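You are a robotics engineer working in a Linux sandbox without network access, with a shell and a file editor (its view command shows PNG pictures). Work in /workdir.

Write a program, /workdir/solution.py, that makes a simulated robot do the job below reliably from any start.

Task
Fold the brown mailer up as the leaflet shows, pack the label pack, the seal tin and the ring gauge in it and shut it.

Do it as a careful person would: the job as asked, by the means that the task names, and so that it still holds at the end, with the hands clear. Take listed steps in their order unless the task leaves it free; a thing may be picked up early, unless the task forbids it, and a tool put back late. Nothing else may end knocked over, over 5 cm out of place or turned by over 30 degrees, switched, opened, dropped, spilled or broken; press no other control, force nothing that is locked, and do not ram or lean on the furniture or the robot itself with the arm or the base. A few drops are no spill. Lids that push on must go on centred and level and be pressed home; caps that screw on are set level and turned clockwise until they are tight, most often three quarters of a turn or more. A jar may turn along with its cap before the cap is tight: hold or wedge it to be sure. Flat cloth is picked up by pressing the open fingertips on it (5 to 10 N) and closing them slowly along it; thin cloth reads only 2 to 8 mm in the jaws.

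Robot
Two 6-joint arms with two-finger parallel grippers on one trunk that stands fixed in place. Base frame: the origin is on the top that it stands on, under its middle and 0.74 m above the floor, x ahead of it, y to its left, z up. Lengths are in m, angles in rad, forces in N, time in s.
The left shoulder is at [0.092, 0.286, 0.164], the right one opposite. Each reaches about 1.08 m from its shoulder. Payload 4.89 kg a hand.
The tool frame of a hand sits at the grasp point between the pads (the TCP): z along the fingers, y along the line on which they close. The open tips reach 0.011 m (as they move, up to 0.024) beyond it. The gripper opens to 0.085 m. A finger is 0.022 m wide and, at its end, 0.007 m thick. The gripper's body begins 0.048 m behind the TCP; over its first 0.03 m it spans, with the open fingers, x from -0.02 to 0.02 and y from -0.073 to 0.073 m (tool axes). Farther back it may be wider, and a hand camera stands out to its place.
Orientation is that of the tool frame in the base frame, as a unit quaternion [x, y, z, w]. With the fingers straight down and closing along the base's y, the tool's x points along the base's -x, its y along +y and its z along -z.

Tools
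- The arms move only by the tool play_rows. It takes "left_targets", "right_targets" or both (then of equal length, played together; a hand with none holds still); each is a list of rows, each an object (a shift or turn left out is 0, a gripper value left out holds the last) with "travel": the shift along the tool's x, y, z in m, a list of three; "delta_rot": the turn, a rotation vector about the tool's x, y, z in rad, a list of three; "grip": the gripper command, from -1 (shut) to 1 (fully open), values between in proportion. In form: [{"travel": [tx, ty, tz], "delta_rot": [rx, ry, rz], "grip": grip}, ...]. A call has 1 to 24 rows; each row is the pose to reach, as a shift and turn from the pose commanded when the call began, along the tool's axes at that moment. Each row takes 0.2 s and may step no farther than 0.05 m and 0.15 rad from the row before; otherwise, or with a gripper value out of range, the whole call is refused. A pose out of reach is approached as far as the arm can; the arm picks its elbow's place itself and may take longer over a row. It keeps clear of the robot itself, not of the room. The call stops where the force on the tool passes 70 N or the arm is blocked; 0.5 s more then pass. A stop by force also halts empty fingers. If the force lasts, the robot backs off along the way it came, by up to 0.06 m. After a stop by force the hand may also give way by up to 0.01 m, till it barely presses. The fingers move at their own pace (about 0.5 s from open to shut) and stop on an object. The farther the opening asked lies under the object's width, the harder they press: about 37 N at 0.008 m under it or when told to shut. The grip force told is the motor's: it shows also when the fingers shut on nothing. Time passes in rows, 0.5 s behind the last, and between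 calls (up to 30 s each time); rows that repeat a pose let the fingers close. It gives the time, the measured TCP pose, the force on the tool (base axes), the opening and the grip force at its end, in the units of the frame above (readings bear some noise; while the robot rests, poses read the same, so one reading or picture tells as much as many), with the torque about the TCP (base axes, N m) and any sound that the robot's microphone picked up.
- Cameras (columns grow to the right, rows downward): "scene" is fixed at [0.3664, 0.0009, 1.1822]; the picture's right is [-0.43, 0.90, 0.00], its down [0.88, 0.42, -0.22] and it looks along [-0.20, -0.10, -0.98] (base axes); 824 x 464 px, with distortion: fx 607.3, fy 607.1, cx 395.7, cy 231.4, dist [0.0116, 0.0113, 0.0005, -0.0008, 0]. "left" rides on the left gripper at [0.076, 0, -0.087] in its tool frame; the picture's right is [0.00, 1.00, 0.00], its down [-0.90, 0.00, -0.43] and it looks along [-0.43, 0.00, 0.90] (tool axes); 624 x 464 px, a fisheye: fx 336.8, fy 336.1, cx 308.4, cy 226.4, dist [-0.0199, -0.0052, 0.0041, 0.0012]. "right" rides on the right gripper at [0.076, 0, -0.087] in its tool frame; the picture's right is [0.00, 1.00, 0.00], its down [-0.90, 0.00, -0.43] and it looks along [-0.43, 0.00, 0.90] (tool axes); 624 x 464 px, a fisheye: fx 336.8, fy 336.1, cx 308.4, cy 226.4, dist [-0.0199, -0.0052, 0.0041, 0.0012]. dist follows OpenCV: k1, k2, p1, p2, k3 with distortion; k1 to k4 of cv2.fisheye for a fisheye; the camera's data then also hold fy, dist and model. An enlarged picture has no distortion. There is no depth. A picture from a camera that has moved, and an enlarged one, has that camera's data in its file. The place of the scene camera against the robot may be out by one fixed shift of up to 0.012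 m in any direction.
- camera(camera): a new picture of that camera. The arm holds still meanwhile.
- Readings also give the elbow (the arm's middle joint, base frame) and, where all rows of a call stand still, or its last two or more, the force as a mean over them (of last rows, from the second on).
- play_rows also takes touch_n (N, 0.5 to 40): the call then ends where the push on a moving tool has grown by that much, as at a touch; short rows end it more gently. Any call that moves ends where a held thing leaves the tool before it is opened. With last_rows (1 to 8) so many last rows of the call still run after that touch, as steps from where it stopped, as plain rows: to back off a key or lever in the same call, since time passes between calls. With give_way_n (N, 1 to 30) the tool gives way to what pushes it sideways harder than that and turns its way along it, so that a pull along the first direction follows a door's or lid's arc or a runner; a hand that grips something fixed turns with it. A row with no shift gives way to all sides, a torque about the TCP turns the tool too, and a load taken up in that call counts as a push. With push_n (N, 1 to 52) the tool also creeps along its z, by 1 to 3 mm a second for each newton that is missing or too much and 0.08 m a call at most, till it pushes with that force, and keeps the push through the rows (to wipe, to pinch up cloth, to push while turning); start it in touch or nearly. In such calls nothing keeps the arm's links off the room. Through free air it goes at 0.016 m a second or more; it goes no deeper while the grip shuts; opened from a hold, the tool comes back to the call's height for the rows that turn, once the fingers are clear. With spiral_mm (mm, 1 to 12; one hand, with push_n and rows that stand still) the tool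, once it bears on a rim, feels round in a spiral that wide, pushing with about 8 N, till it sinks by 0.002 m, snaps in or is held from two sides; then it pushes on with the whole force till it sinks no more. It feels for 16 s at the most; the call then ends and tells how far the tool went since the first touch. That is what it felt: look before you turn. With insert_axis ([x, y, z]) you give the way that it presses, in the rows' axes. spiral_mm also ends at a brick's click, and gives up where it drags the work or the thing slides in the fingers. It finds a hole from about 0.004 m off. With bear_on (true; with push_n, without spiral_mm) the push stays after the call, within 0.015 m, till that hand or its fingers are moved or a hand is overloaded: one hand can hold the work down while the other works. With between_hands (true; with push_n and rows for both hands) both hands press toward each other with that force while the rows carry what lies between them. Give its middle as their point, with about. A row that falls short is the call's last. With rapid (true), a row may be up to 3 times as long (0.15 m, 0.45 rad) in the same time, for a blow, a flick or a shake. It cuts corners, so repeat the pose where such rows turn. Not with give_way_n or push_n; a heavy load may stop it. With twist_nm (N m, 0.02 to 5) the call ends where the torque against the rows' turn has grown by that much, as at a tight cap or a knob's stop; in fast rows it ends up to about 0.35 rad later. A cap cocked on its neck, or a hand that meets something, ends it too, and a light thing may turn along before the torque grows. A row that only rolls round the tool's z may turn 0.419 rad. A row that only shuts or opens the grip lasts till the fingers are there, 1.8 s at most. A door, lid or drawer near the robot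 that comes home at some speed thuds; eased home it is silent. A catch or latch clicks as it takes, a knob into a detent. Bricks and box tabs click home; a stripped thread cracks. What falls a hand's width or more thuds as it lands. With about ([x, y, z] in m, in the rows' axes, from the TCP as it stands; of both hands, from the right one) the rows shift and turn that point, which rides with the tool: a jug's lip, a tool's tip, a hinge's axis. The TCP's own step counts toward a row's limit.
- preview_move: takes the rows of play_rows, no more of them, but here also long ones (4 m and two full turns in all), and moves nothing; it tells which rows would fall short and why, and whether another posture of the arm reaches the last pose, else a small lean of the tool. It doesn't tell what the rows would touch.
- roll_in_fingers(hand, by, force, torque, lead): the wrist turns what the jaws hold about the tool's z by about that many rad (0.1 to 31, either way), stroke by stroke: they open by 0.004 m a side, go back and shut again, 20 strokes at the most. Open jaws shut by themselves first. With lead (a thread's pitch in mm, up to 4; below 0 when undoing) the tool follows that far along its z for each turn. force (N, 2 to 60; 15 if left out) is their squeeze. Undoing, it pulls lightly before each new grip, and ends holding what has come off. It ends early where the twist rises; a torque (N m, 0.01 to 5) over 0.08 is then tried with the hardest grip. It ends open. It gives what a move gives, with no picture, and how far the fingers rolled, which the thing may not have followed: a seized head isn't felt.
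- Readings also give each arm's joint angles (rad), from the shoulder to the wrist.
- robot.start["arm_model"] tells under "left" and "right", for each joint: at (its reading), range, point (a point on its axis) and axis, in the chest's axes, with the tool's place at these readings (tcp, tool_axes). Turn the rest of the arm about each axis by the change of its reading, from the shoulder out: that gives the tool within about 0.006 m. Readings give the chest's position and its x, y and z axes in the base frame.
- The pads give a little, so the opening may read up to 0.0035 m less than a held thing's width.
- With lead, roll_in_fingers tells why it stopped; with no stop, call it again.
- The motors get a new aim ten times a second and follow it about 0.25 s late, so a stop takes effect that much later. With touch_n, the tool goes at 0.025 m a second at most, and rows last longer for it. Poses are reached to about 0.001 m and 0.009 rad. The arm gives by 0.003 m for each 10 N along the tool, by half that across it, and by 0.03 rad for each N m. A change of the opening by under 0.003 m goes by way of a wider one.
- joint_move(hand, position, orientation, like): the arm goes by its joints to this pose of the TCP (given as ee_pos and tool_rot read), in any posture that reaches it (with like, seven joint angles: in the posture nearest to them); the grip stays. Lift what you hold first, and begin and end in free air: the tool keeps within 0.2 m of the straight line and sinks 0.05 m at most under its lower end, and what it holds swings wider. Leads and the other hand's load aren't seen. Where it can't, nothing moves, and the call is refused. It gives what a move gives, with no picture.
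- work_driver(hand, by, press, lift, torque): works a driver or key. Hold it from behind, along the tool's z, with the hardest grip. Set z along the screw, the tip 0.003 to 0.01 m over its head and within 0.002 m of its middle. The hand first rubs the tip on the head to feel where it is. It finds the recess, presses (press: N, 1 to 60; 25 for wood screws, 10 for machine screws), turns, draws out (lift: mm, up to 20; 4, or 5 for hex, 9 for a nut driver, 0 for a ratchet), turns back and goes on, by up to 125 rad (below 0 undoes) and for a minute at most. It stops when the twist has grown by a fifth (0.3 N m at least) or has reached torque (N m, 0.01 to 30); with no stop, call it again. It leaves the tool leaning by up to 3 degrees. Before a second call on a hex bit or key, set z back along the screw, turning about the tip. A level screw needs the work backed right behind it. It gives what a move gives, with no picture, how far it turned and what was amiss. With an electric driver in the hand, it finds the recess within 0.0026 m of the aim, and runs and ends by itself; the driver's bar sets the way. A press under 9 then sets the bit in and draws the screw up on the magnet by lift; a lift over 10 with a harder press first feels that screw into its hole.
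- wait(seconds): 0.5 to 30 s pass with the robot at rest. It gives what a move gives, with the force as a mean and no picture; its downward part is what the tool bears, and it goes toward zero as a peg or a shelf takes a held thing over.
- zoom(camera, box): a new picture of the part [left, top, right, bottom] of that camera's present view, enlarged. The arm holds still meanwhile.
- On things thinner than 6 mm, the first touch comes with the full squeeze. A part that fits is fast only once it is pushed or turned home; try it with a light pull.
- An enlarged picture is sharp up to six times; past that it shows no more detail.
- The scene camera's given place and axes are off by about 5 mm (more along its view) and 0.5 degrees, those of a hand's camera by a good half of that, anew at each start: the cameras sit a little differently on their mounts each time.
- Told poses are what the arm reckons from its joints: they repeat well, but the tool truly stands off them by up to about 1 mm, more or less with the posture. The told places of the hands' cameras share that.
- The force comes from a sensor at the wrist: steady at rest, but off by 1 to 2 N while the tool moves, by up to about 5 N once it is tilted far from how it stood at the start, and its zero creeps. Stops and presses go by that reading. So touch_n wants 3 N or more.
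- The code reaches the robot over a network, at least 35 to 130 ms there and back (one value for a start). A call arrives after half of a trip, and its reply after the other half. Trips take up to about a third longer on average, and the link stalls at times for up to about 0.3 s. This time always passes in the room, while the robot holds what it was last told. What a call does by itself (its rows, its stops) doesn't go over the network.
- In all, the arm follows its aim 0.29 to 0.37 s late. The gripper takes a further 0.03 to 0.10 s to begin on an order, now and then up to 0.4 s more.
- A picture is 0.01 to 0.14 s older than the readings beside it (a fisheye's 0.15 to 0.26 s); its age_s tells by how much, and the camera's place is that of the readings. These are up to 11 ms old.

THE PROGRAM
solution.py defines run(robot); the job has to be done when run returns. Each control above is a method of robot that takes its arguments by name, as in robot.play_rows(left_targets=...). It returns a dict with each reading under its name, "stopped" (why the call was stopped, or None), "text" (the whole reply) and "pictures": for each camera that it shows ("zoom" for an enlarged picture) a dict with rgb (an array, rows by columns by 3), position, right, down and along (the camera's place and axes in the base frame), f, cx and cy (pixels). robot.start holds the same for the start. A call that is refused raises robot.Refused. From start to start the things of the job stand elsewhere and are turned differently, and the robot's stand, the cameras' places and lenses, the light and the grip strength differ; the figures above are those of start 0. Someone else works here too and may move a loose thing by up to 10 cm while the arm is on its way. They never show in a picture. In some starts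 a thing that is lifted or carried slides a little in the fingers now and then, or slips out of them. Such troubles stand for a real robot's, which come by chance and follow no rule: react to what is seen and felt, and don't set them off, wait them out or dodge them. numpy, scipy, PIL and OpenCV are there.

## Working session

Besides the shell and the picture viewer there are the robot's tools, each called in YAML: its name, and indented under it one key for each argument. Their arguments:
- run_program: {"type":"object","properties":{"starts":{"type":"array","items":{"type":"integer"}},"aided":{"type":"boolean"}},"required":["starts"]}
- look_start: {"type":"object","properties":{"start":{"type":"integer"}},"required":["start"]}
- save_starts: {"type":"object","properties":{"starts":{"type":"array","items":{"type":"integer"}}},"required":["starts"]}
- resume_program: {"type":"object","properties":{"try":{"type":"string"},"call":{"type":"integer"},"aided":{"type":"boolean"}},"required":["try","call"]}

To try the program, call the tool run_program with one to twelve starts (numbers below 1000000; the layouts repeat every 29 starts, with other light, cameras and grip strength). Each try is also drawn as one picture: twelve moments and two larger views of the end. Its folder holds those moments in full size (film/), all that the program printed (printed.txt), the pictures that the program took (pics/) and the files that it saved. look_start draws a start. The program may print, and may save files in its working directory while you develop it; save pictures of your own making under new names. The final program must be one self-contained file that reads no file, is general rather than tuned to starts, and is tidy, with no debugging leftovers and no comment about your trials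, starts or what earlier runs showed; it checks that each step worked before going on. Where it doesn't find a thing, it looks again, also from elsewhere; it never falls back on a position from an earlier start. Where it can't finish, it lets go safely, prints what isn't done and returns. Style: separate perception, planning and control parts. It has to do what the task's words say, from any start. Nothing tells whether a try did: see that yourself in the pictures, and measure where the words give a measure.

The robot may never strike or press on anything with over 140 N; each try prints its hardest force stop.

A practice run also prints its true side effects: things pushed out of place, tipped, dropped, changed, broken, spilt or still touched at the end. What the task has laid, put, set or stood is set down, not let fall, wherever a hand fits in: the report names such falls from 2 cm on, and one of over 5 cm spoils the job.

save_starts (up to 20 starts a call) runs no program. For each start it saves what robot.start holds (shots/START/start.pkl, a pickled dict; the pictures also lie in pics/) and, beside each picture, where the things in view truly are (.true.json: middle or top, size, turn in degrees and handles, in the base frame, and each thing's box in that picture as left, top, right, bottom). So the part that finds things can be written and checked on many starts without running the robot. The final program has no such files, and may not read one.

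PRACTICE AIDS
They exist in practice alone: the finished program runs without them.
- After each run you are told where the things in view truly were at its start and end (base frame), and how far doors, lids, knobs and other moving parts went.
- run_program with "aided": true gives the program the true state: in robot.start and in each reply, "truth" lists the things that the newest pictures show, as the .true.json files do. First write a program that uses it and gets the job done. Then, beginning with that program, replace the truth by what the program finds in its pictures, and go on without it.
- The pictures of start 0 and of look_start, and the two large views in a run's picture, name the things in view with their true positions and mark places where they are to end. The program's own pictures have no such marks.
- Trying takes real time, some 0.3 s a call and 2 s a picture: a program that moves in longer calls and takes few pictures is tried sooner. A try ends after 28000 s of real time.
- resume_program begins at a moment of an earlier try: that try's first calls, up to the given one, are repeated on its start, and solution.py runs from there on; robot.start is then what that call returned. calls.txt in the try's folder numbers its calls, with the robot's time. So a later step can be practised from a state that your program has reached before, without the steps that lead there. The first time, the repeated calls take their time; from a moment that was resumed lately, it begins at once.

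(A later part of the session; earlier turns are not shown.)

```bash
cd /workdir; cat src/d_control.py src/z_run.py; cat src/y_dev.py
```

```text
# ======================================================================================
# Control
# ======================================================================================

ROW_TIME = 0.2


class Arms:
    """Moves the hands along poses in the base frame and keeps the world's arms up to date."""

    def __init__(self, robot, world):
        self.robot, self.world, self.reading, self.clicks = robot, world, {}, 0
        self.note(robot.start)
        self.aim = {hand: self.pose(hand) for hand in HANDS}
        self.asked = dict(world.opening)

    def note(self, reply):
        self.reading = {**{k: v for k, v in self.reading.items() if 'mean' not in k}, **reply}
        self.clicks += reply.get('text', '').count('click')
        for hand in HANDS:
            self.world.joints[hand] = np.delete(self.reading[f'{hand}_joint angles'], 2)
            self.world.opening[hand] = np.clip(1000 * self.reading[f'{hand}_grip_width'], 0, MAX_OPENING)
        return reply

    def pose(self, hand):
        return pose(Rotation.from_quat(self.reading[f'{hand}_tool_rot']).as_matrix(),
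                    1000 * np.array(self.reading[f'{hand}_ee_pos']))

    def force(self, hand):
        return np.array(self.reading.get(f'{hand}_mean force', self.reading[f'{hand}_ft_force']))

    def wait(self, seconds):
        self.note(self.robot.wait(seconds=seconds))

    def settle(self, hand):
        """Make the robot's commanded pose the known one; only in free air."""
        here = self.pose(hand)
        self.note(self.robot.joint_move(hand=hand, position=(here[:3, 3] / 1000).tolist(),
                                        orientation=Rotation.from_matrix(here[:3, :3]).as_quat().tolist(),
                                        like=list(self.reading[f'{hand}_joint angles'])))
        self.aim[hand] = here

    def play(self, hand, rows):
        """Play rows of (pose, opening). A force stop or a row that falls short is a failure; card that
        slides off the fingers ends a call too, and then the rest is played (grips are checked elsewhere)."""
        while rows:
            batch, back = rows[:24], np.linalg.inv(self.aim[hand])
            targets = [{'travel': ((back @ frame)[:3, 3] / 1000).tolist(),
                        'delta_rot': Rotation.from_matrix((back @ frame)[:3, :3]).as_rotvec().tolist(),
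                        'grip': float(np.clip(2 * opening / MAX_OPENING - 1, -1, 1))} for frame, opening in batch]
            reply = self.note(self.robot.play_rows(**{f'{hand}_targets': targets}))
            self.aim[hand], self.asked[hand] = batch[-1]
            stopped, other = reply['stopped'], OTHER[hand]
            if stopped:
                kept, self.aim = self.aim[other], {each: self.pose(each) for each in HANDS}
                row = re.search(r'row (\d+)', stopped)
                if 'held thing' not in stopped:
                    raise Failed(f'the {hand} hand was stopped: {stopped}')
                if hand in self.world.loads:
                    raise Slipped(f'a thing slipped out of the {hand} hand')
                if apart(kept, self.aim[other])[0] > 1:
                    self.move(other, [kept], 10)
                done = int(row[1]) if row else len(batch)
                rows = self.rows((self.aim[hand], batch[done - 1][1]), [batch[done - 1]], 60) + rows[done:]
            elif 'short' in reply['text'] or apart(self.pose(hand), self.aim[hand])[0] > 25:
                self.aim[hand] = self.pose(hand)
                raise Failed(f'the {hand} arm fell short of its way')
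            else:
                rows = rows[24:]

    def rows(self, start, stops, speed):
        """Rows that lead from start through the stops, all (pose, opening), at a speed in mm/s."""
        rows = []
        for (a, opening_a), (b, opening_b) in zip([start] + stops, stops):
            distance, angle = apart(a, b)
            count = int(np.ceil(max(distance / speed / ROW_TIME, angle / min(0.14, 0.003 * speed), 1e-3)))
            rows += [(between(a, b, k / count), opening_a + (opening_b - opening_a) * k / count)
                     for k in range(1, count + 1)]
        return rows

    def move(self, hand, stops, speed=60, stay=0):
        """Go through poses or (pose, opening) pairs in straight lines, then stay for some rows."""
        pairs = []
        for stop in stops:
            pairs.append(stop if isinstance(stop, tuple) else (stop, pairs[-1][1] if pairs else self.asked[hand]))
        self.play(hand, self.rows((self.aim[hand], self.asked[hand]), pairs, speed) + pairs[-1:] * stay)

    def nudge(self, hand, by, speed=60, stay=0):
        self.move(hand, [shifted(self.aim[hand], by)], speed, stay)

    def grip(self, hand, opening):
        self.play(hand, [(self.aim[hand], opening)] * 2)

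    def travel(self, hand, goal, opening=None):
        """Go through free air to a pose, slowly where there is little room."""
        now = self.world.opening[hand]
        if opening is not None and opening < now - 2:
            self.grip(hand, opening)
            if self.world.opening[hand] > opening + 2:
                self.grip(hand, now)
                raise Failed(f'the {hand} fingers are not clear')
        legs = plan_travel(self.world, hand, goal, max(self.world.opening[hand], opening or 0))
        width = self.asked[hand] if opening is None else opening
        rows, last = [], self.aim[hand]
        for poses, spare in legs:
            for k in range(1, len(poses)):
                distance, angle = apart(last, poses[min(k + 1, len(poses) - 1)])
                share = np.clip(spare[max(0, k - 4):k + 12].min() / 22, 0.3, 1)
                if k == len(poses) - 1 or distance > 44 * share or angle > 0.135 * share ** 0.5:
                    rows += self.rows((last, width), [(poses[k], width)], 240)
                    last = poses[k]
            rows.append(rows[-1])
        self.play(hand, rows[:-1] + [(goal, width)] * 2)

    def press(self, hand, direction, newtons, unloaded, most=14):
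        """Creep along a direction until the hand pushes with this force; returns the way gone, or None."""
        gone = 0.0
        while True:
            missing = newtons + (self.force(hand) - unloaded) @ direction
            if missing < 0.15 * newtons:
                return gone
            if gone >= most:
                return None
            step = float(np.clip(missing / 2.8, 0.8, 5))
            self.nudge(hand, direction * step, speed=10, stay=2)
            gone += step

    def push(self, hand, direction, newtons, unloaded, most=14):
        gone = self.press(hand, direction, newtons, unloaded, most)
        if gone is None:
            raise Failed(f'the {hand} hand feels nothing where the card should be')
        return gone


def run(robot):
    job = Job(robot)
    steps = [('find the mailer and the things', job.survey), ('fold the mailer up', job.raise_walls)]
    steps += [(f'pack the {name}', lambda name=name, layer=layer: job.pack(name, layer))
              for layer, name in enumerate(SIZES)]
    steps += [('shut the mailer', job.close)]
    while steps:
        try:
            steps[0][1]()
        except (Failed, robot.Refused) as trouble:
            print(f'Giving up: {trouble}. Not done: ' + '; '.join(what for what, _ in steps))
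            job.back_off()
            with contextlib.suppress(Failed):
                job.let_go()
            return
        steps.pop(0)
    print('The mailer is folded, packed and shut.')

# ---- dev layer ----
import pickle, base64, time
np.set_printoptions(precision=1, suppress=True, linewidth=200)
LAYOUTS = {0: (198, -28, 350), 1: (286, 8, 405), 2: (193, 69, 405), 3: (247, 50, 350), 4: (317, 65, 396), 5: (254, 73, 410), 6: (318, -11, 400), 7: (269, -115, 410), 8: (172, 20, 392), 9: (288, -131, 410), 10: (171, -48, 370), 11: (299, 96, 405), 12: (260, -38, 392), 13: (287, -54, 405), 14: (146, 78, 700), 15: (229, 24, 348), 16: (331, -148, 462), 17: (215, 23, 400), 18: (241, 39, 392), 19: (160, 14, 400), 20: (70, -179, 250), 21: (278, -13, 400), 22: (194, -115, 365), 23: (194, 63, 444), 24: (171, 260, 352), 25: (251, -17, 400), 26: (212, -58, 444), 27: (238, -62, 374), 28: (214, -100, 405)}
TRUTH, SEEN_AT, RECORDS, VIEWS = {}, {}, [], []
MODE = 'truth'
class Spy:
    def __init__(s, robot): s.r = robot; s.n = 0; s.seen = []; s.start = s.see(robot.start); s.Refused = robot.Refused
    def see(s, r):
        t = r.get('truth')
        if t:
            s.seen = []
            for th in (t['things'] if isinstance(t, dict) else t): TRUTH[th['name']] = th; SEEN_AT[th['name']] = s.n; s.seen.append(th['name'])
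        return r
    def __getattr__(s, name):
        def call(**k):
            s.n += 1; r = s.see(getattr(s.r, name)(**k))
            x = [l for l in r['text'].split('\n') if not l.startswith(('left_', 'right_', 'time', 'chest', 'taken', 'left joints allow', 'right joints allow', 'pictures', 'stops so far'))]
            if any(x) and not globals().get('FAKE') and name not in ('zoom', 'camera'): print('  #', s.n, name, ' | '.join(x)[:200])
            return r
        return call
def short(n): return ''.join(w[0] for w in n.split()) if n != 'lid' else 'lid'
def true_angles(): return {n: TRUTH['brown mailer ' + n]['now'] for n in PANELS if 'brown mailer ' + n in TRUTH and 'now' in TRUTH['brown mailer ' + n]}
def true_box():
    m = TRUTH['brown mailer']; c = np.array(m['centre']) * 1000; yaw = m['yaw']
    frames = panel_frames(true_angles()); a, b = [], []
    for n in ('left outer wall', 'right outer wall', 'front wall', 'back wall'):
        t = TRUTH.get('brown mailer ' + n)
        if t and SEEN_AT['brown mailer ' + n] == SEEN_AT['brown mailer']: a.append(PANELS[n].out[:2] * PANELS[n].hinge); b.append(np.array(t['pivot'][:2]) * 1000 - c[:2])
    if a and not m['tilt']:
        z = sum(complex(*q) * complex(*p).conjugate() for p, q in zip(a, b)); fine = np.degrees(np.angle(z))
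        yaw += np.clip((fine - yaw + 180) % 360 - 180, -0.5, 0.5)
    return flat_pose(c[0], c[1], yaw)
def true_thing(n): return pose(turn(UP, TRUTH[n]['yaw']), np.array(TRUTH[n]['centre']) * 1000 - (0, 0, 8))
def belief(w): return copy.deepcopy({k: getattr(w, k) for k in ('box', 'angles', 'table_edge', 'things', 'loads', 'joints', 'opening')})
class TruthEyes:
    def __init__(s, robot, arms, world): s.robot, s.arms, s.world = robot, arms, world
    def shoot(s, hand):
        if not globals().get('FAKE'): s.arms.wait(0.5)
        s.arms.note(s.robot.camera(camera=hand)); return dict(hand=hand)
    def find_table_edge(s, views):
        c = np.array(TRUTH['brown mailer']['centre'][:2]) * 1000
        s.world.table_edge = min(LAYOUTS.values(), key=lambda l: np.hypot(*(c - l[:2])))[2]
    def find_mailer(s, views): s.world.box = true_box()
    def calibrate(s, views): s.world.box = true_box()
    def find_things(s, views, names):
        for n in names:
            if n in TRUTH and not (globals().get('FAKE') and n in s.__dict__.setdefault('had', set())): s.world.things[n] = true_thing(n)
            s.__dict__.setdefault('had', set()).add(n)
    def locate(s, view, name):
        if not globals().get('FAKE'): s.world.things[name] = true_thing(name)
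        return True
    def track(s, views, creases):
        if not globals().get('FAKE'): s.world.box = true_box(); s.world.angles.update(true_angles())
        elif 'ear' in STEP[0] or 'front wall' in STEP[0] and s.world.angles['back wall'] > 50: s.world.angles.update({'back wall': 71, 'front wall': 81})
def recorded(cls):
    class Recorded(cls):
        def shoot(s, hand):
            view = cls.shoot(s, hand)
            if not globals().get('FAKE'):
                p = dict(s.arms.reading['pictures'][hand]); p['png'] = cv2.imencode('.png', p.pop('rgb'))[1]
                VIEWS.append((view, dict(hand=hand, picture=p, call=s.robot.n, time=s.arms.reading['time'], tool=s.arms.pose(hand), belief=belief(s.world), truth=copy.deepcopy(TRUTH), seen_at=dict(SEEN_AT), box=true_box() if 'brown mailer' in TRUTH else None)))
            return view
    def wrap(name):
        def call(s, views, *more):
            ids = [i for v in (views if isinstance(views, list) else [views]) for i, (w, _) in enumerate(VIEWS) if w is v]
            before = belief(s.world); t = time.process_time(); result = getattr(cls, name)(s, views, *more)
            RECORDS.append(dict(name=name, views=ids, args=more, before=before, after=belief(s.world), result=result, step=STEP[0]))
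            if cls is not TruthEyes and 'brown mailer' in TRUTH: report(s.world, name, more, result, time.process_time() - t)
            return result
        return call
    for name in ('find_table_edge', 'find_mailer', 'calibrate', 'find_things', 'locate', 'track'): setattr(Recorded, name, wrap(name))
    return Recorded
def report(w, name, args, result, cpu):
    out = []
    if name in ('find_mailer', 'calibrate', 'track') and w.box is not None:
        d = np.linalg.inv(true_box()) @ w.box; out += ['box err', d[:2, 3], round(yaw_of(d), 1)]
        for n in (args[0] if args else ()): out.append('%s %.0f/%.0f' % (short(n), w.angles[n], true_angles().get(n, np.nan)))
    if name == 'find_table_edge': out.append(round(w.table_edge))
    for n in (args[0] if name == 'find_things' else args if name == 'locate' else ()):
        if n in w.things and n in TRUTH and result is not False: d = np.linalg.inv(true_thing(n)) @ w.things[n]; out += [short(n), d[:3, 3], round((yaw_of(d) + 90) % 180 - 90) if n == 'label pack' else '']
        else: out += [short(n), 'not found']
    print('  see', name, *out, 'cpu %.1f' % cpu)
LAST = {}
def log(job, tag, *more):
    a = job.arms; B = job.world.box
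    if globals().get('FAKE'): return
    ch = {short(n): round(v) for n, v in true_angles().items() if abs(v - LAST.get(n, 0)) > 1.5}
    LAST.update({n: v for n, v in true_angles().items() if short(n) in ch})
    F = [np.round(B[:3, :3].T @ a.force(h)).astype(int).tolist() for h in HANDS]; box = ()
    if 'brown mailer' in TRUTH:
        m = TRUTH['brown mailer']; off = apply(np.linalg.inv(B), np.array(m['centre']) * 1000)
        if np.abs(off - (0, 0, 2)).max() > 1.6 or m['tilt'] or abs(m['yaw'] - yaw_of(B)) > 1: box = 'box', np.round(off).astype(int), round(m['yaw'] - yaw_of(B)), m['tilt']
    print(f"{a.robot.n} {a.reading['time']:.0f}s {tag}", *[round(m, 1) if isinstance(m, float) else m for m in more], 'F', *[str(f).replace(' ', '') for f in F], ' '.join(f'{k}={v}' for k, v in ch.items()), *box)
Job.log = log
STEP, STATES, BRIEF = [''], [], []
def job_state(job):
    a = job.arms
    return copy.deepcopy(dict(world=belief(job.world), aim=a.aim, asked=a.asked, call=a.robot.n, truth=TRUTH, seen_at=SEEN_AT, job={k: v for k, v in job.__dict__.items() if k not in ('world', 'arms', 'eyes', 'look', 'let_go')},
                              eyes={k: v for k, v in job.eyes.__dict__.items() if k not in ('world', 'arms', 'robot')}))
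def restore(job, s):
    job.world.__dict__.update(s['world']); job.arms.aim, job.arms.asked, job.arms.robot.n = s['aim'], s['asked'], s['call']
    job.__dict__.update(s['job']); job.eyes.__dict__.update(s['eyes'])
    for k, v in s['truth'].items(): TRUTH.setdefault(k, v); SEEN_AT.setdefault(k, -1)
    if globals().get('FAKE'):
        for h in HANDS: job.arms.robot.r.put(h, s['aim'][h]); job.arms.robot.r.state[h + '_grip_width'] = s['asked'][h] / 1000
_achieve, _survey = Job.achieve, Job.survey
def survey(job):
    if not globals().get('STATE'): return _survey(job)
    job.past = pickle.loads(base64.b64decode(STATE)); past = job.past; restore(job, past[0]); job.past = past
    job.look = job.let_go = lambda *a: None
def achieve(job, what, is_done, step, hands, creases=()):
    past = job.__dict__.pop('past', None)
    if past:
        STATES.append(past.pop(0))
        if past: restore(job, past[0]); job.past = past; return
        restore(job, STATES.pop()); del job.look, job.let_go; job.arms.note(job.arms.robot.start if not globals().get('FAKE') else job.arms.robot.r.state)
    if globals().get('STOP') and what.startswith(STOP): raise Failed('dev stop')
    STATES.append(job_state(job)); STEP[0] = what; tries = []
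    print('==', len(STATES) - 1, what, job.arms.robot.n)
    try: _achieve(job, what, is_done, lambda h: (tries.append(h), step(h)), hands, creases)
    finally:
        job.log('after')
        if len(tries) != 1: BRIEF.append(f'{len(STATES) - 1}:{short(what)}x{len(tries)}')
        save()
def save():
    if not globals().get('FAKE'): pickle.dump(STATES, open('states.pkl', 'wb')); pickle.dump(dict(views=[v for _, v in VIEWS], records=RECORDS), open('seen.pkl', 'wb'))
Job.survey, Job.achieve = survey, achieve
_run = run
def run(robot):
    global Eyes
    Eyes = recorded(TruthEyes if MODE == 'truth' else Eyes); spy = Spy(robot)
    try: _run(spy)
    finally:
        save()
        if not globals().get('FAKE') and not globals().get('STATE'): print(' ' * 1900)
        print('BRIEF', *BRIEF, 'last', len(STATES) - 1, STEP[0])
def why(world, hand, joints, opening, angles, touching, with_other=True):
    p = arm_points(hand, joints); starts, ends, radii = mine = arm_capsules(p); i, j = OWN_PAIRS
    own = (segment_gaps(starts[:, i], ends[:, i], starts[:, j], ends[:, j]) - radii[i] - radii[j]).min(1)
    theirs = arm_capsules(arm_points(OTHER[hand], world.joints[OTHER[hand]]))
    c = {'own': (own - 43) / 2, 'mast': (capsule_gap(mine, MAST) - 10) / 2}
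    if with_other: c['other'] = (capsule_gap(mine, theirs) - 20) / 2
    global panel_frames
    keep, things, edge = panel_frames, world.things, world.table_edge
    frames = keep(angles)
    try:
        panel_frames = lambda a: {}; world.things = {}; c['table'] = room_slack(world, hand, p, opening, angles, touching); world.table_edge = -1e9
        for n, t in things.items(): world.things = {n: t}; c[n] = room_slack(world, hand, p, opening, angles, touching)
        world.things = {}
        for n in frames: panel_frames = lambda a: {n: frames[n]}; c[short(n)] = room_slack(world, hand, p, opening, angles, touching)
    finally: panel_frames, world.things, world.table_edge = keep, things, edge
    return c
def tell(world, T):
    R = world.box[:3, :3].T @ T[:3, :3]; z = -R[:, 2]; t = np.degrees(np.arccos(z[2])); d = z[:2] / max(1e-6, np.hypot(*z[:2])) * t
    x = turn((-d[1], d[0], 0), -1) @ R[:, 0]
    return '(%d,%d|%d)' % (round(d[0]), round(d[1]), round(np.degrees(np.arctan2(x[1], x[0]))))
_plan_stroke = plan_stroke
def plan_stroke(world, hand, keys, with_other=True):
    try: c, poses = _plan_stroke(world, hand, keys, with_other)
    except Failed as e:
        if globals().get('WHY'):
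            key = keys[int(str(e).split('pose ')[1].split()[0]) - 1]; T = world.box @ pose(key.rotations, key.places); q, room = joints_for(hand, T); ok = (room > 0.04) & (key.cost < 50)
            print('  why', e, key.angles, 'reachable', ok.sum())
            if ok.any():
                c = why(world, hand, q[ok], key.opening, {**world.angles, **key.angles}, key.touching, with_other); m = np.min(list(c.values()), 0)
                for i in np.argsort(-m)[:3]: print('    ', tell(world, T[ok][i]), {k: round(float(v[i]), 1) for k, v in c.items() if v[i] < 3})
        raise
    if globals().get('WHY'): print('  plan', hand, round(c, 1), ' '.join(k for k, _ in itertools.groupby(tell(world, T) for T in poses)))
    return c, poses
_plan_travel = plan_travel
def plan_travel(world, hand, goal, opening):
    try: return _plan_travel(world, hand, goal, opening)
    except Failed:
        for n, q in (('from', world.joints[hand][None]), ('to', joints_for(hand, goal)[0])):
            print('  travel', n, np.round(np.degrees(q[0])), apply(np.linalg.inv(world.box) @ tool_poses(hand, q)[0], (0, 0, 24)), {k: round(float(v[0]), 1) for k, v in why(world, hand, q, opening, world.angles, ()).items() if v[0] < 8})
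        raise
_plan_fixed = plan_fixed
def plan_fixed(hand, key, panel, scenes, with_other=True):
    try: c, poses = _plan_fixed(hand, key, panel, scenes, with_other)
    except Failed as e:
        if globals().get('WHY'):
            on = np.linalg.inv(panel_frames(scenes[0].angles)[panel]) @ pose(key.rotations, key.places)
            for n, sc in enumerate(scenes):
                T = sc.frame(panel) @ on; q, room = joints_for(hand, T); ok = (room > 0.04) & (key.cost < 50)
                if not ok.any(): print('  scene', n, 'unreachable'); continue
                w = why(sc.imagine(joints={OTHER[hand]: np.atleast_2d(sc.joints[OTHER[hand]])[-1]}), hand, q[ok], key.opening, sc.angles, key.touching, with_other); m = np.min(list(w.values()), 0); i = m.argmax()
                print('  scene', n, (m > 0).sum(), tell(sc, T[ok][i]), {k: round(float(v[i]), 1) for k, v in w.items() if v[i] < 3})
        raise
    if globals().get('WHY'): print('  fixed', hand, panel, round(c, 1), tell(scenes[0], poses[0]), np.round(apply(np.linalg.inv(scenes[0].box) @ poses[0], (0, 0, 24))))
    return c, poses
```

```bash
cd /workdir; sed -n 1,300p src/e_job.py
```

```text
# ======================================================================================
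# The job
# ======================================================================================

OVERFOLD = 146  # from here a crease springs back to about a right angle


class Job:
    def __init__(self, robot):
        self.world = World()
        self.arms = Arms(robot, self.world)
        self.eyes = Eyes(robot, self.arms, self.world)
        self.holding = None   # the hand that presses the mailer on the table, its pose and what it presses on
        self.pinching = set()
        self.posts = {}       # for each hand, where it last stood to watch the mailer, and the mailer's place then
        self.place = None
        self.done = []

    # ---- looking ----

    def view(self, hand, *viewpoint):
        at = plan_view(self.world, hand, *viewpoint)
        self.make_room(hand, [at])
        self.arms.travel(hand, at)
        return self.eyes.shoot(hand)

    def withdraw(self, hand):
        """Take a hand out of the way, to where its camera sees the mailer from the front and the side."""
        world, arms = self.world, self.arms
        if hand not in self.posts or apart(self.posts[hand][1], world.box)[0] > 40:
            middle = apply(world.box, (0, 25, 60))
            self.posts[hand] = plan_view(world, hand, middle, 58 * MIRROR[hand][1], 47, 390), world.box
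        if max(apart(arms.aim[hand], self.posts[hand][0])) > 0.05:
            arms.travel(hand, self.posts[hand][0])

    def withdraw_all(self):
        """Withdraw the free hands; one may have to wait for the other."""
        for hand in sorted(self.free_hands(), key=lambda hand: self.arms.aim[hand][1, 3] * MIRROR[hand][1]) * 2:
            with contextlib.suppress(Failed):
                self.withdraw(hand)

    def free_hands(self):
        return [hand for hand in HANDS if hand not in self.pinching and not (self.holding and self.holding[0] == hand)]

    def make_room(self, hand, poses):
        """Swing the other arm aside, if it is idle and near this hand's way."""
        idle = OTHER[hand]
        if idle in self.free_hands():
            spots = np.array([self.arms.aim[idle], *swung_aside(idle)])
            costs = pose_costs(self.world.passing(hand, poses), idle, spots, self.world.opening[idle])
            best = np.argmin(costs + 0.1 * np.arange(len(spots)))
            if best:
                self.arms.travel(idle, spots[best])

    def look(self, *creases):
        """Measure where the mailer is and how far these creases are folded."""
        self.withdraw_all()
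        self.eyes.track([self.eyes.shoot(hand) for hand in self.free_hands()], creases)

    def survey(self):
        """Find the table's edge, the mailer and the things, and learn how the cameras sit."""
        world, eyes = self.world, self.eyes
        for hand in HANDS:
            self.arms.settle(hand)
        views = [self.view(hand, (190, 330, 0) * MIRROR[hand], 15 * MIRROR[hand][1], 68, 500) for hand in HANDS]
        eyes.find_table_edge(views)
        eyes.find_mailer(views)
        middle, close = apply(world.box, (0, 50, 0)), []
        for hand in HANDS:
            for heading, height, distance, roll in ((20, 62, 440, 0), (45, 68, 430, 130)):
                close.append(self.view(hand, middle, heading * MIRROR[hand][1], height, distance, roll * MIRROR[hand][1]))
            self.withdraw(hand)
            close.append(eyes.shoot(hand))
        eyes.calibrate(close)
        eyes.find_things(views + close, list(SIZES))
        for name in SIZES:
            if name not in world.things:
                self.search(name)

    def search(self, name, near=None):
        """Look for a thing: where it was last, then all over the table."""
        world = self.world
        world.things.pop(name, None)
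        spots = [(x, y * sign, 0) for x, y in ((170, 520), (60, 200), (260, 250)) for sign in (1, -1)]
        for spot in ([] if near is None else [near * (1, 1, 0)]) + spots:
            hand = 'left' if spot[1] > 0 else 'right'
            self.withdraw_all()
            try:
                view = self.view(hand, np.array(spot, float), -20 * MIRROR[hand][1], 62, 340)
            except Failed:
                continue
            self.eyes.find_things([view], [name])
            if name in world.things:
                return
        raise Failed(f'the {name} is nowhere to be seen')

    # ---- skills ----

    def press_on(self, hand, at, newtons):
        arms = self.arms
        self.make_room(hand, [at, shifted(at, 40 * UP)])
        arms.travel(hand, shifted(at, 14 * UP), 0)
        unloaded = arms.force(hand)
        arms.move(hand, [shifted(at, 3 * UP)], 40)
        arms.move(hand, [shifted(at, -4 * UP)], 10, stay=2)
        arms.push(hand, -UP, newtons, unloaded)

    def hold(self, hand, at, part, newtons=28):
        """Press the mailer on the table with the shut fingertips."""
        self.press_on(hand, at, newtons)
        self.holding = hand, at, part

    def let_go(self):
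        if self.holding:
            (hand, at, _), self.holding = self.holding, None
            self.arms.move(hand, [shifted(at, 2 * UP), shifted(at, 16 * UP)], 50)

    def holds(self, hand, part):
        """Whether this hand holds this part already; any other hold is given up."""
        if self.holding and self.holding[::2] != (hand, part):
            other = self.holding[0]
            self.let_go()
            if other != hand:
                self.withdraw(other)
        return bool(self.holding)

    def hold_side(self, hand, scenes, with_other=False):
        if not self.holds(hand, 'side'):
            sign = self.world.sign(hand)
            spot = 182 * sign, np.clip(self.world.box[0, 3] + 42 - self.world.table_edge, 8, 38)
            self.hold(hand, plan_hold(hand, spot, (10 * sign, -20), scenes, with_other), 'side')

    def hold_rim(self, hand, poses):
        """Hold the box by a side wall, clear of the poses that the other hand will go through."""
        self.hold(hand, plan_rim_hold(self.world.passing(OTHER[hand], poses), hand), 'rim', 26)

    def pinch(self, hand, poses, opening=36):
        """Take the card at the first of the poses that the hand is to go through."""
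        arms, before = self.arms, shifted(poses[0], -52 * poses[0][:3, 2])
        self.make_room(hand, [before, *poses])
        arms.travel(hand, before, opening)
        self.pinching.add(hand)
        arms.move(hand, poses[:1], 80)
        arms.grip(hand, 0)
        self.check_pinch(hand)

    def check_pinch(self, hand):
        if not 1.2 < self.world.opening[hand] < 6:
            raise Failed(f'the {hand} hand does not have the card')

    def unpinch(self, hand):
        self.pinching.discard(hand)
        self.arms.grip(hand, max(30, self.world.opening[hand] + 12))
        self.arms.nudge(hand, -68 * self.arms.aim[hand][:3, 2], 120)

    def back_off(self):
        """After a mishap: open pinches and draw low hands back; a hand that holds the mailer down stays."""
        arms = self.arms
        for hand in self.free_hands() + list(self.pinching):
            with contextlib.suppress(Failed):
                if hand in self.pinching:
                    self.unpinch(hand)
                elif arms.aim[hand][2, 3] < 230:
                    if self.world.opening[hand] > 2:
                        arms.grip(hand, min(self.world.opening[hand] + 20, MAX_OPENING))
                    arms.move(hand, [shifted(arms.aim[hand], 15 * UP - 30 * arms.aim[hand][:3, 2])], 50)
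        if self.holding and self.holding[2] == 'rim':
            self.let_go()

    def feel_table(self, hand, at):
        """How far off the arm's height is at a pose just over the table; 0 if the table ends before it."""
        arms = self.arms
        arms.move(hand, [shifted(at, 2 * UP)], 40, stay=1)
        unloaded, sag = arms.force(hand), arms.aim[hand][2, 3] - arms.pose(hand)[2, 3]
        arms.move(hand, [shifted(at, -UP * (TIP_CLEAR + 1.2))], 4, stay=2)
        if arms.press(hand, -UP, 2.0, unloaded, 1.5) is None:
            return 0.0
        return sag + arms.pose(hand)[2, 3] + TIP_CLEAR - at[2, 3]

    def lift_edge(self, hand, poses, folds, inward, overhangs):
        """Take a flat flap up by its edge. On the table the fingertip has only 2 mm of the edge and soon slips,
        so it just starts the crease, and then takes the edge again where that now stands off the table."""
        arms = self.arms
        before = shifted(poses[0], -9 * inward)
        arms.travel(hand, shifted(before, 14 * UP), 0)
        unloaded = arms.force(hand)
        low = UP * (-9 if overhangs else self.feel_table(hand, before)); self.log('table', low[2])
        arms.move(hand, [shifted(before, low + 0.3 * UP), shifted(poses[0], low + inward)], 14, stay=2)
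        bite = 1 + arms.push(hand, inward, 12 if overhangs else 15, unloaded); self.log('edge', round(bite, 1))
        if not overhangs:
            start = [shifted(at, low + inward * bite) for at, fold in zip(poses, folds) if 0 < fold < 32]
            arms.move(hand, start, 60); self.log('start')
            arms.move(hand, [shifted(before, UP * (start[-1][2, 3] - before[2, 3])), shifted(before, 6 * UP)], 70); self.log('drop')
            low += 1.5 * UP
            arms.move(hand, [shifted(before, low), shifted(poses[0], low + bite * inward)], 25)
            bite += arms.push(hand, inward, 12, unloaded); self.log('edge', round(bite, 1))
        arms.move(hand, [shifted(at, inward * bite * np.interp(fold, (25, 60), (1, 0))
                                 + UP * np.interp(fold, (0, 15, 30, 60), (low[2], min(low[2], -3), -5, 0)))
                         for at, fold in zip(poses[1:], folds[1:])], 50); self.log('lifted')

    def stroke(self, hand, approach, push, retreat, stay, newtons=0):
        """Push a flap through the keys, and on downwards till it resists with some force;
        keep it there for a while, so that the crease sets, and let it spring back."""
        arms = self.arms
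        poses = plan_stroke(self.world, hand, [approach._replace(touching=())] + push + retreat)[1]
        arms.travel(hand, poses[0], 0)
        arms.move(hand, poses[1:1 + len(push)], 55, stay=2)
        if newtons:
            unloaded = arms.force(hand) - 2.5 * UP
            arms.nudge(hand, -6 * UP, 10, stay=2)
            for _ in range(2):
                arms.press(hand, -UP, newtons, unloaded, 5)
                arms.wait(stay / 2)
        else:
            arms.wait(stay)
        self.log('over')
        arms.move(hand, poses[1 + len(push):], 70)

    def overfold(self, hand, crease, spot, top, stay, step=12):
        world, start, rest = self.world, self.world.angles[crease], rest_angle(top)

        def key(angle, gap=0.0):
            return push_key(world, crease, angle, spot, gap)
        self.stroke(hand, key(start, 14), [key(a) for a in np.linspace(start, top, int((top - start) / step) + 2)],
                    [key(a) for a in np.linspace(top, rest, 5)[1:]] + [key(rest - 5, 12)], stay)
        world.angles[crease] = rest

    # ---- folding ----

    def start_front(self, worker, top=135):
        world, arms, holder, crease = self.world, self.arms, OTHER[worker], 'front wall'
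        sign = world.sign(worker)
        if not self.holds(holder, 'floor'):
            self.hold(holder, plan_hold(holder, (0, 25), (-15 * sign, 25), world.sweep(crease, (0, top))), 'floor')
        self.look()
        if np.linalg.norm(apply(np.linalg.inv(world.box) @ self.holding[1], (0, 0, 24)) - (0, 25, 0)) > 20:
            self.let_go()
            raise Failed('the mailer has been moved')
        spot, folds = (30 * sign, -106), (0, 8, 18, 28, 38, 48, 60)
        lift = lift_keys(world, crease, (spot[0], -123), (0, -1), folds)
        push = [push_key(world, crease, a, spot) for a in np.linspace(72, top, 6)]
        back = [push_key(world, crease, a, spot, gap) for a, gap in ((110, 0), (90, 0), (72, 0), (62, 12))]
        poses = plan_stroke(world, worker, lift + push + back)[1]
        overhangs = min(apply(world.box, (spot[0] + x, -123, 0))[0] for x in (-13, 13)) > world.table_edge + 8
        self.lift_edge(worker, poses[:len(lift)], folds, world.along((0, 1, 0)), overhangs)
        arms.move(worker, poses[len(lift):], 55)
        world.angles[crease] = rest_angle(top, held=False)
        self.let_go()

    def start_back(self, worker, goal, tilt=66):
        """Slide the mailer to a place and start the back crease: one hand keeps the back wall flat
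        while the other tips the floor up."""
        world, arms, holder = self.world, self.arms, OTHER[worker]
        front, rest, sign = world.angles['front wall'], rest_angle(tilt), world.sign(worker)
        scenes = [world.imagine(goal @ folded('back wall', -a), {'back wall': a, 'front wall': front - 0.3 * a})
                  for a in np.linspace(0, tilt, 7)]
        first, *poses = plan_pinch(worker, 'front wall', [world] + scenes, (60, 45), False)
        self.let_go()
        self.pinch(worker, [first, between(first, poses[0], 0.5), *poses])
        arms.move(worker, [shifted(poses[0], 0.5 * UP)], 70)
        self.check_pinch(worker)
        world.box = goal; self.log('slid')
        self.hold(holder, plan_hold(holder, (-55 * sign, 104), (-20 * sign, 10), [world.passing(worker, poses)], True), 'back')
        arms.move(worker, poses[1:], 60)
        arms.wait(4); self.log('tipped')
        arms.move(worker, poses[-2:2:-1], 60)
        self.let_go()
        arms.nudge(holder, world.along((-130 * sign, 0, 100)), 120)
        arms.move(worker, poses[2::-1], 60); self.log('down')
        world.angles['back wall'] = rest - 3
        beside = world.passing(worker, [poses[0], shifted(poses[0], -68 * poses[0][:3, 2])])
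        self.hold_side(holder, beside.sweep('back wall', (rest, 90, 120, OVERFOLD)), True)
        self.unpinch(worker)

    def overfold_back(self, worker):
        world, crease = self.world, 'back wall'
        start, sign = world.angles[crease], world.sign(worker)
        self.hold_side(OTHER[worker], world.sweep(crease, (start, 90, 120, OVERFOLD)))

        def at_edge(angle, gap=0.0, overlap=16):
            return edge_key(world, crease, angle, (99 * sign, 223), gap, overlap)

        def on_face(angle, x, y, gap=0.0):
            return push_key(world, crease, angle, (x * sign, y), gap)
        self.stroke(worker, at_edge(start, 18, 32),
                    [at_edge(a, 0, overlap) for a, overlap in zip(np.linspace(start, 92, 6), (26, 20, 16, 16, 16, 16))]
                    + [on_face(104, 85, 195), on_face(116, 60, 145), on_face(127, 40, 112), on_face(137, 40, 113)],
                    [on_face(135, 40, 110), on_face(115, 50, 125), on_face(100, 60, 150), on_face(84, 70, 180, 14)],
                    10, 10)
        world.angles[crease] = rest_angle(OVERFOLD)

    def overfold_front(self, worker):
        world, crease = self.world, 'front wall'
        start, spot = world.angles[crease], (20 * world.sign(worker), -110)
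        self.hold_side(OTHER[worker], world.sweep(crease, (start, OVERFOLD)))
        self.stroke(worker, push_key(world, crease, start - 4, spot, 12),
                    [push_key(world, crease, a, spot) for a in np.linspace(start, 137, 8)],
                    [push_key(world, crease, a, spot, gap)
                     for a, gap in ((135, 0), (118, 0), (100, 0), (82, 0), (78, 12))], 10, 10)
```

```bash
cd /workdir; sed -n 300,560p src/e_job.py; for f in dev/B dev/R dev/FA dev/fake.py dev/st.py dev/layouts.py dev/m.py; do echo "## $f"; cat $f; done
```

```text
                     for a, gap in ((135, 0), (118, 0), (100, 0), (82, 0), (78, 12))], 10, 10)
        world.angles[crease] = rest_angle(OVERFOLD)

    def slide(self, hand):
        """Slide the mailer by its front wall to the place of work."""
        world = self.world
        self.holds(OTHER[hand], 'side')
        poses = plan_pinch(hand, 'front wall', [world, world.imagine(self.place)], (30, 45), bool(self.holding))
        self.pinch(hand, poses)
        self.let_go()
        self.arms.move(hand, [shifted(poses[1], 0.5 * UP)], 70, stay=1)
        world.box = self.place
        self.unpinch(hand)

    def fold_ear(self, worker, end):
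        world = self.world
        self.hold_side(OTHER[worker], [world])
        self.overfold(worker, f'{world.side(worker)} {end} ear',
                      (130 * world.sign(worker), 69 if end == 'back' else -69), 154, 6, 6 if end == 'back' else 12)

    def start_side(self, hand, tilt=56):
        """Start the crease of the far side wall by tipping the box sideways on it."""
        world, arms = self.world, self.arms
        self.holds(hand, None)
        crease, tilts = f'{world.side(OTHER[hand])} outer wall', np.linspace(0, tilt, 6)
        upright = world.imagine(self.place, {'front wall': 89})
        first, *poses = plan_pinch(hand, 'front wall', [world] + [upright.tipped(crease, a) for a in tilts],
                                   (-45, -30, 30, 45), False)
        poses = [shifted(at, UP * a / 18) for at, a in zip(poses, tilts)]
        self.pinch(hand, [first, *poses])
        arms.move(hand, poses, 60)
        world.box = self.place
        arms.wait(4); self.log('tipped')
        arms.move(hand, poses[-2::-1], 60)
        world.angles.update({'front wall': 86, crease: rest_angle(tilt) - 4})
        self.unpinch(hand)

    def roll_side(self, worker):
        """Roll a side wall over its ears, while the other hand keeps the back wall upright."""
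        world, arms, holder = self.world, self.arms, OTHER[worker]
        upright = world.imagine(angles={'back wall': 91})
        keys = roll_keys(upright, world.side(worker))
        poses = plan_stroke(upright, worker, keys, with_other=False)[1]
        held, found = plan_pinch(holder, 'tuck flap', [upright.passing(worker, poses), world], (0, 20, 40))
        self.pinch(holder, [found, held], 76)
        arms.move(holder, [between(found, held, 0.5), held], 40, stay=1)
        world.angles.update(upright.angles); self.log('upright')
        arms.travel(worker, poses[0], keys[0].opening)
        stops = [(at, key.opening) for at, key in zip(poses, keys)]
        arms.move(worker, stops[1:-5], 45); self.log('rolling')
        self.pinching.add(worker)
        arms.move(worker, stops[-5:], 30, stay=1); self.log('rolled')
        arms.grip(worker, 0); self.log('pinch', world.opening[worker])
        if world.opening[worker] > 13:
            arms.nudge(worker, 5 * UP, 8, stay=2); self.log('up', world.opening[worker])
            arms.nudge(worker, -5 * UP, 8)
        if world.opening[worker] > 13:
            raise Failed('the side wall sticks')
        arms.nudge(worker, -5 * UP, 8, stay=2); self.log('down')
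        world.angles.update(keys[-1].angles)
        self.unpinch(worker)
        self.unpinch(holder)

    def seat_side(self, hand):
        """Press a rolled wall down, so that its tabs go home."""
        self.press_on(hand, plan_seating(self.world, hand), 22); self.log('top')
        self.arms.nudge(hand, 25 * UP)

    def fold_wing(self, worker):
        world, holder = self.world, OTHER[worker]
        self.pinch(holder, plan_pinch(holder, 'tuck flap', [world], (30, 45)), 60)
        self.overfold(worker, f'{world.side(worker)} lid wing', (126 * world.sign(worker), 186), 152, 8)
        self.unpinch(holder)

    def fold_tuck(self, hand):
        """Crease the tuck flap only so far that it will still press on the front wall and keep the lid shut."""
        world, arms = self.world, self.arms
        folds = np.linspace(world.angles['tuck flap'], 104, 9)
        poses = plan_pinch(hand, 'tuck flap', world.sweep('tuck flap', folds), (20, 40), False)
        self.hold_rim(OTHER[hand], poses)
        self.pinch(hand, poses, 50)
        arms.move(hand, poses[1:], 60)
        arms.wait(8); self.log('tucked')
        arms.move(hand, [at for at, fold in zip(poses, folds) if fold > 60][::-1], 60)
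        world.angles['tuck flap'] = 60
        self.unpinch(hand)
        self.let_go()

    def shut(self, hand):
        world, arms = self.world, self.arms
        keys = shut_keys(world, world.sign(hand))
        poses = plan_stroke(world, hand, keys, with_other=False)[1]
        self.hold_rim(OTHER[hand], poses)
        arms.travel(hand, shifted(poses[0], -30 * poses[0][:3, 2]), keys[0].opening)
        stops = [(at, key.opening) for at, key in zip(poses, keys)]
        arms.move(hand, stops[:2], 30, stay=1); self.log('astride')
        arms.move(hand, stops[2:5], 30, stay=1); self.log('36')
        arms.move(hand, stops[5:8], 30, stay=1); self.log('swung')
        arms.move(hand, stops[8:11], 30); self.log('entered')
        arms.move(hand, stops[11:], 30, stay=1); self.log('home')
        arms.wait(15)
        world.angles.update({'lid': 90, 'tuck flap': 90})
        arms.nudge(hand, 40 * UP, 40)
        self.let_go()

    # ---- carrying ----

    def choose_carry(self, name, targets):
        """The best hand and grasp; the other arm is swung aside if it has to be."""
        world = self.world
        self.withdraw_all()
        options = [(plan_carry(world, hand, name, targets), None) for hand in HANDS]
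        if min(carry.cost for carry, _ in options) > 8:
            options += [(plan_carry(world.passing(OTHER[hand], [at]), hand, name, targets), at)
                        for hand in HANDS for at in swung_aside(OTHER[hand])]
        carry, aside = min(options, key=lambda option: option[0].cost + 2 * (option[1] is not None))
        if np.isinf(carry.cost):
            raise Failed(f'no hand can carry the {name}')
        if aside is not None:
            self.arms.travel(OTHER[carry.hand], aside)
        return carry

    def approach(self, name, targets):
        """Bring a hand over a thing, and make sure from there that it still lies where it did."""
        world, arms = self.world, self.arms
        carry = self.choose_carry(name, targets)
        for _ in range(4):
            lay = world.things[name]
            arms.travel(carry.hand, shifted(carry.pick, 45 * UP), pick_opening(world, name))
            if not self.eyes.locate(self.eyes.shoot(carry.hand), name):
                self.search(name, lay[:3, 3])
                carry = self.choose_carry(name, targets)
            elif apart(lay, world.things[name])[0] < 10 and apart(lay, world.things[name])[1] < 0.15:
                return carry._replace(pick=world.things[name] @ np.linalg.inv(lay) @ carry.pick)
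            else:
                carry = plan_carry(world, carry.hand, name, targets)
                if carry.cost > 12:
                    carry = self.choose_carry(name, targets)
        raise Failed(f'the {name} does not stay where it is seen')

    def set_down(self, hand, name, at):
        world, arms = self.world, self.arms
        arms.travel(hand, above(at, 55))
        arms.move(hand, [above(at, 25), shifted(at, 9 * UP)], 50, stay=2)
        unloaded = arms.force(hand)
        arms.move(hand, [shifted(at, UP)], 12, stay=2)
        self.log('felt', arms.press(hand, -UP, 2.5, unloaded, 20))
        del world.loads[hand]
        arms.grip(hand, SIZES[name][1] + 12)
        arms.move(hand, [shifted(at, 15 * UP), above(at, 55)], 70)

    def carry(self, name, targets):
        """Take a thing to one of the targets, and see where it has come to lie."""
        world, arms = self.world, self.arms
        if name not in world.things:
            self.search(name)
        _, hand, pick, place, grasp = self.approach(name, targets)
        arms.move(hand, [shifted(pick, 45 * UP), pick], 60, stay=1)
        arms.grip(hand, 0); self.log('grip', hand, world.opening[hand])
        if abs(world.opening[hand] - SIZES[name][1]) > 4:
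            arms.grip(hand, pick_opening(world, name))
            raise Failed(f'the fingers missed the {name}')
        rise, spheres = 60 if world.is_packed(name) else 30, thing_spheres(name)
        world.loads[hand] = np.column_stack([apply(np.linalg.inv(grasp), spheres[:, :3]), spheres[:, 3]])
        del world.things[name]
        try:
            arms.move(hand, [above(pick, rise)], 80)
            self.set_down(hand, name, place)
        except Slipped as trouble:
            print(trouble)
            del world.loads[hand]
            return self.search(name, arms.pose(hand)[:3, 3])
        except Failed:
            if hand in world.loads:
                self.set_down(hand, name, pick)
            raise
        world.things[name] = place @ np.linalg.inv(grasp)
        if not self.eyes.locate(self.eyes.shoot(hand), name):
            self.search(name, place[:3, 3])

    # ---- the whole ----

    def achieve(self, what, is_done, step, hands, creases=()):
        """Try a step, with each of the hands in turn, till a look shows that it has worked."""
        for hand in (hands * 4)[:4]:
            if is_done():
                break
            try:
                step(hand)
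            except Failed as trouble:
                print(f'{what}: {trouble}')
                self.back_off()
            self.look(*creases)
        if not is_done():
            raise Failed(f'{what} did not work')

    def fold(self, crease, least, step, hands, also=()):
        self.achieve(f'folding the {crease}', lambda: self.world.angles[crease] > least, step, hands, (crease, *also))

    def clear_way(self, places):
        for name in in_the_way(self.world, places):
            self.achieve(f'moving the {name} aside',
                         lambda: name in self.world.things and name not in in_the_way(self.world, places),
                         lambda _: self.carry(name, free_spots(self.world, name, places)), HANDS)

    def centre(self, hands, within=15):
        self.achieve('sliding the mailer', lambda: apart(self.world.box, self.place)[0] < within
                     and apart(self.world.box, self.place)[1] < 0.08, self.slide, hands)

    def lock_side(self, hand):
        world, clicks = self.world, self.arms.clicks
        outer, top, inner = family(f'{world.side(hand)} outer wall')

        def is_rolled():
            return world.angles[outer] > 80 and world.angles[top] + world.angles[inner] > 160
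        self.fold(outer, 14, self.start_side, (OTHER[hand],), ['front wall', 'back wall'])
        self.achieve(f'locking the {outer}', lambda: is_rolled() and self.arms.clicks >= clicks + 2,
                     lambda _: self.seat_side(hand) if is_rolled() else self.roll_side(hand), (hand,),
                     [outer, top, inner, 'back wall', 'lid'])

    def raise_walls(self):
        world = self.world
        first, self.place = plan_places(world); print('  places', first[:2, 3], self.place[:2, 3])
        self.clear_way([world.box, first, self.place])
        hands = HANDS if world.box[1, 3] < 0 else HANDS[::-1]
        self.fold('front wall', 45, self.start_front, hands)
        hands = HANDS if first[1, 3] < 0 else HANDS[::-1]
        self.fold('back wall', 14, lambda hand: self.start_back(hand, first), hands, ['front wall'])
        hands = (OTHER[self.holding[0]], self.holding[0]) if self.holding else hands
        self.fold('back wall', 72, self.overfold_back, hands)
        self.centre(hands)
        self.fold('front wall', 76, self.overfold_front, hands)
        for hand in hands:
            for end in ('back', 'front'):
                self.fold(f'{world.side(hand)} {end} ear', 80, lambda _: self.fold_ear(hand, end), (hand,),
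                          [f'{end} wall'])
        self.let_go()
        self.look('front wall', 'back wall')
        for hand in hands:
            self.lock_side(hand)

    def pack(self, name, layer):
        """The things go into one pile in the middle, where neither the wings nor the tuck flap come."""
        world = self.world

        def is_done():
            return world.is_packed(name) and all(abs(
                apply(np.linalg.inv(world.box), world.things[name][:3, 3])[:2] - (0, 3)) < (16, 8 + 8 * bool(layer)))

        def step(_):
            self.carry(name, world.box @ pose([turn(UP, 90), turn(UP, 270)], (0, 3, CARD + layer * THING_HEIGHT)))
        self.achieve(f'packing the {name}', is_done, step, HANDS)

    def close(self):
        world = self.world
        for hand in HANDS:
            self.fold(f'{world.side(hand)} lid wing', 83, self.fold_wing, (hand,), ['lid'])
        self.fold('tuck flap', 48, self.fold_tuck, HANDS[::-1], ['lid'])
        self.fold('lid', 85, self.shut, HANDS[::-1], ['tuck flap'])
## dev/B
#!/bin/bash
# B [extra files]: dev build (with logging layer)
cd /workdir; P=""; [ -f src/b_perception.py ] && P=src/b_perception.py
cat src/a_model.py $P src/c_plan.py src/c2_keys.py src/d_control.py src/e_job.py src/z_run.py src/y_dev.py "$@" > solution.py; python3 -m py_compile solution.py
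## dev/R
#!/bin/bash
# R try N [tail] : build with the saved states up to step N of that try
cd /workdir; dev/B $3; f=$(find runs/$1* -name "states.pkl" | head -1)
python3 -c "
import pickle,base64;d=pickle.load(open('$f','rb'))[:$2+1];print('call',d[-1]['call']);open('solution.py','a').write('STATE = %r\n'%base64.b64encode(pickle.dumps(d)).decode())"
## dev/FA
#!/bin/bash
# offline run over layouts
cd /workdir; export OMP_NUM_THREADS=1; mkdir -p /tmp/fa; cp solution.py /tmp/fa/sol.py
echo ${@:-$(seq 0 28)} | tr ' ' '\n' | xargs -P2 -I{} sh -c 'SOL=/tmp/fa/sol.py /usr/bin/env python3 dev/fake.py {} > /tmp/fa/{}.txt 2>&1'
for s in ${@:-$(seq 0 28)}; do echo "$s: $(grep -v -E '^(==|The mailer is)' /tmp/fa/$s.txt | uniq | tail -7 | cut -c1-170 | tr '\n' '|' | sed 's/Not done[^|]*//')"; done
## dev/fake.py
"""kinematic stand-in for the robot, to try the planning offline"""
import pickle, json, time, sys
def load_solution():
    g={}; exec(compile(open(__import__('os').environ.get('SOL','/workdir/solution.py')).read(),'solution.py','exec'),g); return g
class Fake:
    class Refused(Exception): pass
    def __init__(s,g,start,box=None):
        import numpy as np
        s.g=g; s.np=np; d=pickle.load(open(f'/workdir/shots/{start}/start.pkl','rb')); T={}
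        sys.path.insert(0,'/workdir/dev'); import layouts; T=layouts.truth(start)
        T={k:v for k,v in T.items() if not k.startswith('brown mailer ')}
        if box: T['brown mailer'].update(centre=[box[0]/1000,box[1]/1000,.002],yaw=box[2])
        d['truth']=list(T.values()); s.start=d; s.state={k:v for k,v in d.items() if k!='pictures'}; s.state['text']=''; s.state['stopped']=None
        s.cmd={h:g['pose'](g['Rotation'].from_quat(d[h+'_tool_rot']).as_matrix(),1000*np.array(d[h+'_ee_pos'])) for h in g['HANDS']}
        s.trace=[]
        g['Arms'].press=lambda *a,**k:0.0
    def pinch(s,h):
        import inspect
        names=[f.function for f in inspect.stack(0)]
        if 'roll_side' in names and 'nudge' in names: s.state['text']='click click'
        return ('pinch' in names or 'start_back' in names) and 'travel' not in names
    def put(s,h,T):
        g=s.g; s.cmd[h]=T; q,room=g['joints_for'](h,T)
        if room[0]<0: print('   FAKE: out of range',h,q)
        s.state.update({h+'_ee_pos':(T[:3,3]/1000).tolist(),h+'_tool_rot':g['Rotation'].from_matrix(T[:3,:3]).as_quat().tolist(),h+'_joint angles':s.np.insert(q[0],2,0).tolist()})
    def play_rows(s,**k):
        s.state['text']=''
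        g=s.g; np=s.np
        for h in g['HANDS']:
            rows=k.get(h+'_targets')
            if rows:
                C=s.cmd[h]; prev=C
                for r in rows:
                    T=C@g['pose'](g['Rotation'].from_rotvec(r['delta_rot']).as_matrix(),1000*np.array(r['travel']))
                    d,a=g['apart'](prev,T); assert d<50 and a<0.15,(d,a); prev=T
                s.put(h,T); w=(rows[-1]['grip']+1)/2*0.085; was=s.state[h+'_grip_width']; s.state[h+'_grip_width']=0.052 if w==0 and (was==0.052 or was>0.08 and T[2,3]<45) else 0.003 if w==0 and s.pinch(h) else w; s.state['time']+=0.2*len(rows)+0.7
        return dict(s.state)
    def joint_move(s,hand,position,orientation,like=None):
        s.put(hand,s.g['pose'](s.g['Rotation'].from_quat(orientation).as_matrix(),1000*s.np.array(position))); return dict(s.state)
    def wait(s,seconds): s.state['text']=''; s.state['time']+=seconds; return dict(s.state)
    def zoom(s,**k): return dict(s.state)
    def camera(s,**k): return dict(s.state,pictures=s.start['pictures'])
if __name__=='__main__':
    g=load_solution(); t=time.time()
    box=[float(v) for v in sys.argv[2].split(',')] if len(sys.argv)>2 else None
    import os; g['FAKE']=True; g['WHY']=bool(os.environ.get('WHY'))
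    F=Fake(g,int(sys.argv[1]),box); g['run'](F); import resource; print('MB',resource.getrusage(resource.RUSAGE_SELF).ru_maxrss//1024,'cpu',round(time.time()-t,1),'sim',round(F.state['time']))
## dev/st.py
"""load the solution and a saved state: from st import *; job=state('038_start5',19)"""
import sys,os,pickle; sys.path.insert(0,'/workdir/dev'); os.environ['OMP_NUM_THREADS']='1'
from fake import *
g=load_solution(); g['FAKE']=True; g['WHY']=True; globals().update({k:v for k,v in g.items() if not k.startswith('__')})
def state(run,n):
    S=pickle.load(open(f'/workdir/runs/{run}/states.pkl','rb'))[n]
    g['Eyes']=g['TruthEyes']; F=Fake(g,int(run.split('start')[1])%29); job=g['Job'](g['Spy'](F)); g['restore'](job,S); job.arms.note(F.state); return job
def ang(w): return {g['short'](k):round(v) for k,v in w.angles.items()}
## dev/layouts.py
import json, numpy as np
EDGE={0:350,1:405,2:405,3:350,4:396,5:410,6:400,7:410,8:392,9:410,10:370,11:405,12:392,13:405,14:700,15:348,16:462,17:400,18:392,19:400,20:250,21:400,22:365,23:444,24:352,25:400,26:444,27:374,28:405}
def truth(s):
    T={}
    import glob
    for k in [s]+[q for q in (45,74,103) if q%29==s]:
        for c in('scene','left','right'):
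            for t in json.load(open(f'/workdir/shots/{k}/pics/000_{c}.true.json'))['things']: T.setdefault(t['name'],t)
    return T
## dev/m.py
#!/usr/bin/env python3
"""montage: m.py out cols width files..."""
import sys, cv2, numpy as np, os
out,cols,w=sys.argv[1],int(sys.argv[2]),int(sys.argv[3])
ims=[]
for f in sys.argv[4:]:
    im=cv2.imread(f); h=int(im.shape[0]*w/im.shape[1])
    im=cv2.resize(im,(w,h),interpolation=cv2.INTER_AREA if w<im.shape[1] else cv2.INTER_CUBIC)
    cv2.putText(im,os.path.basename(f)[:-4],(4,16),0,0.5,(0,0,0),3);cv2.putText(im,os.path.basename(f)[:-4],(4,16),0,0.5,(0,255,255),1)
    ims.append(im)
rows=[]
for i in range(0,len(ims),cols):
    r=ims[i:i+cols]; H=max(x.shape[0] for x in r)
    r=[np.pad(x,((0,H-x.shape[0]),(0,0),(0,0))) for x in r]
    while len(r)<cols: r.append(r[0]*0)
    rows.append(np.hstack(r))
cv2.imwrite(out,np.vstack(rows))
```

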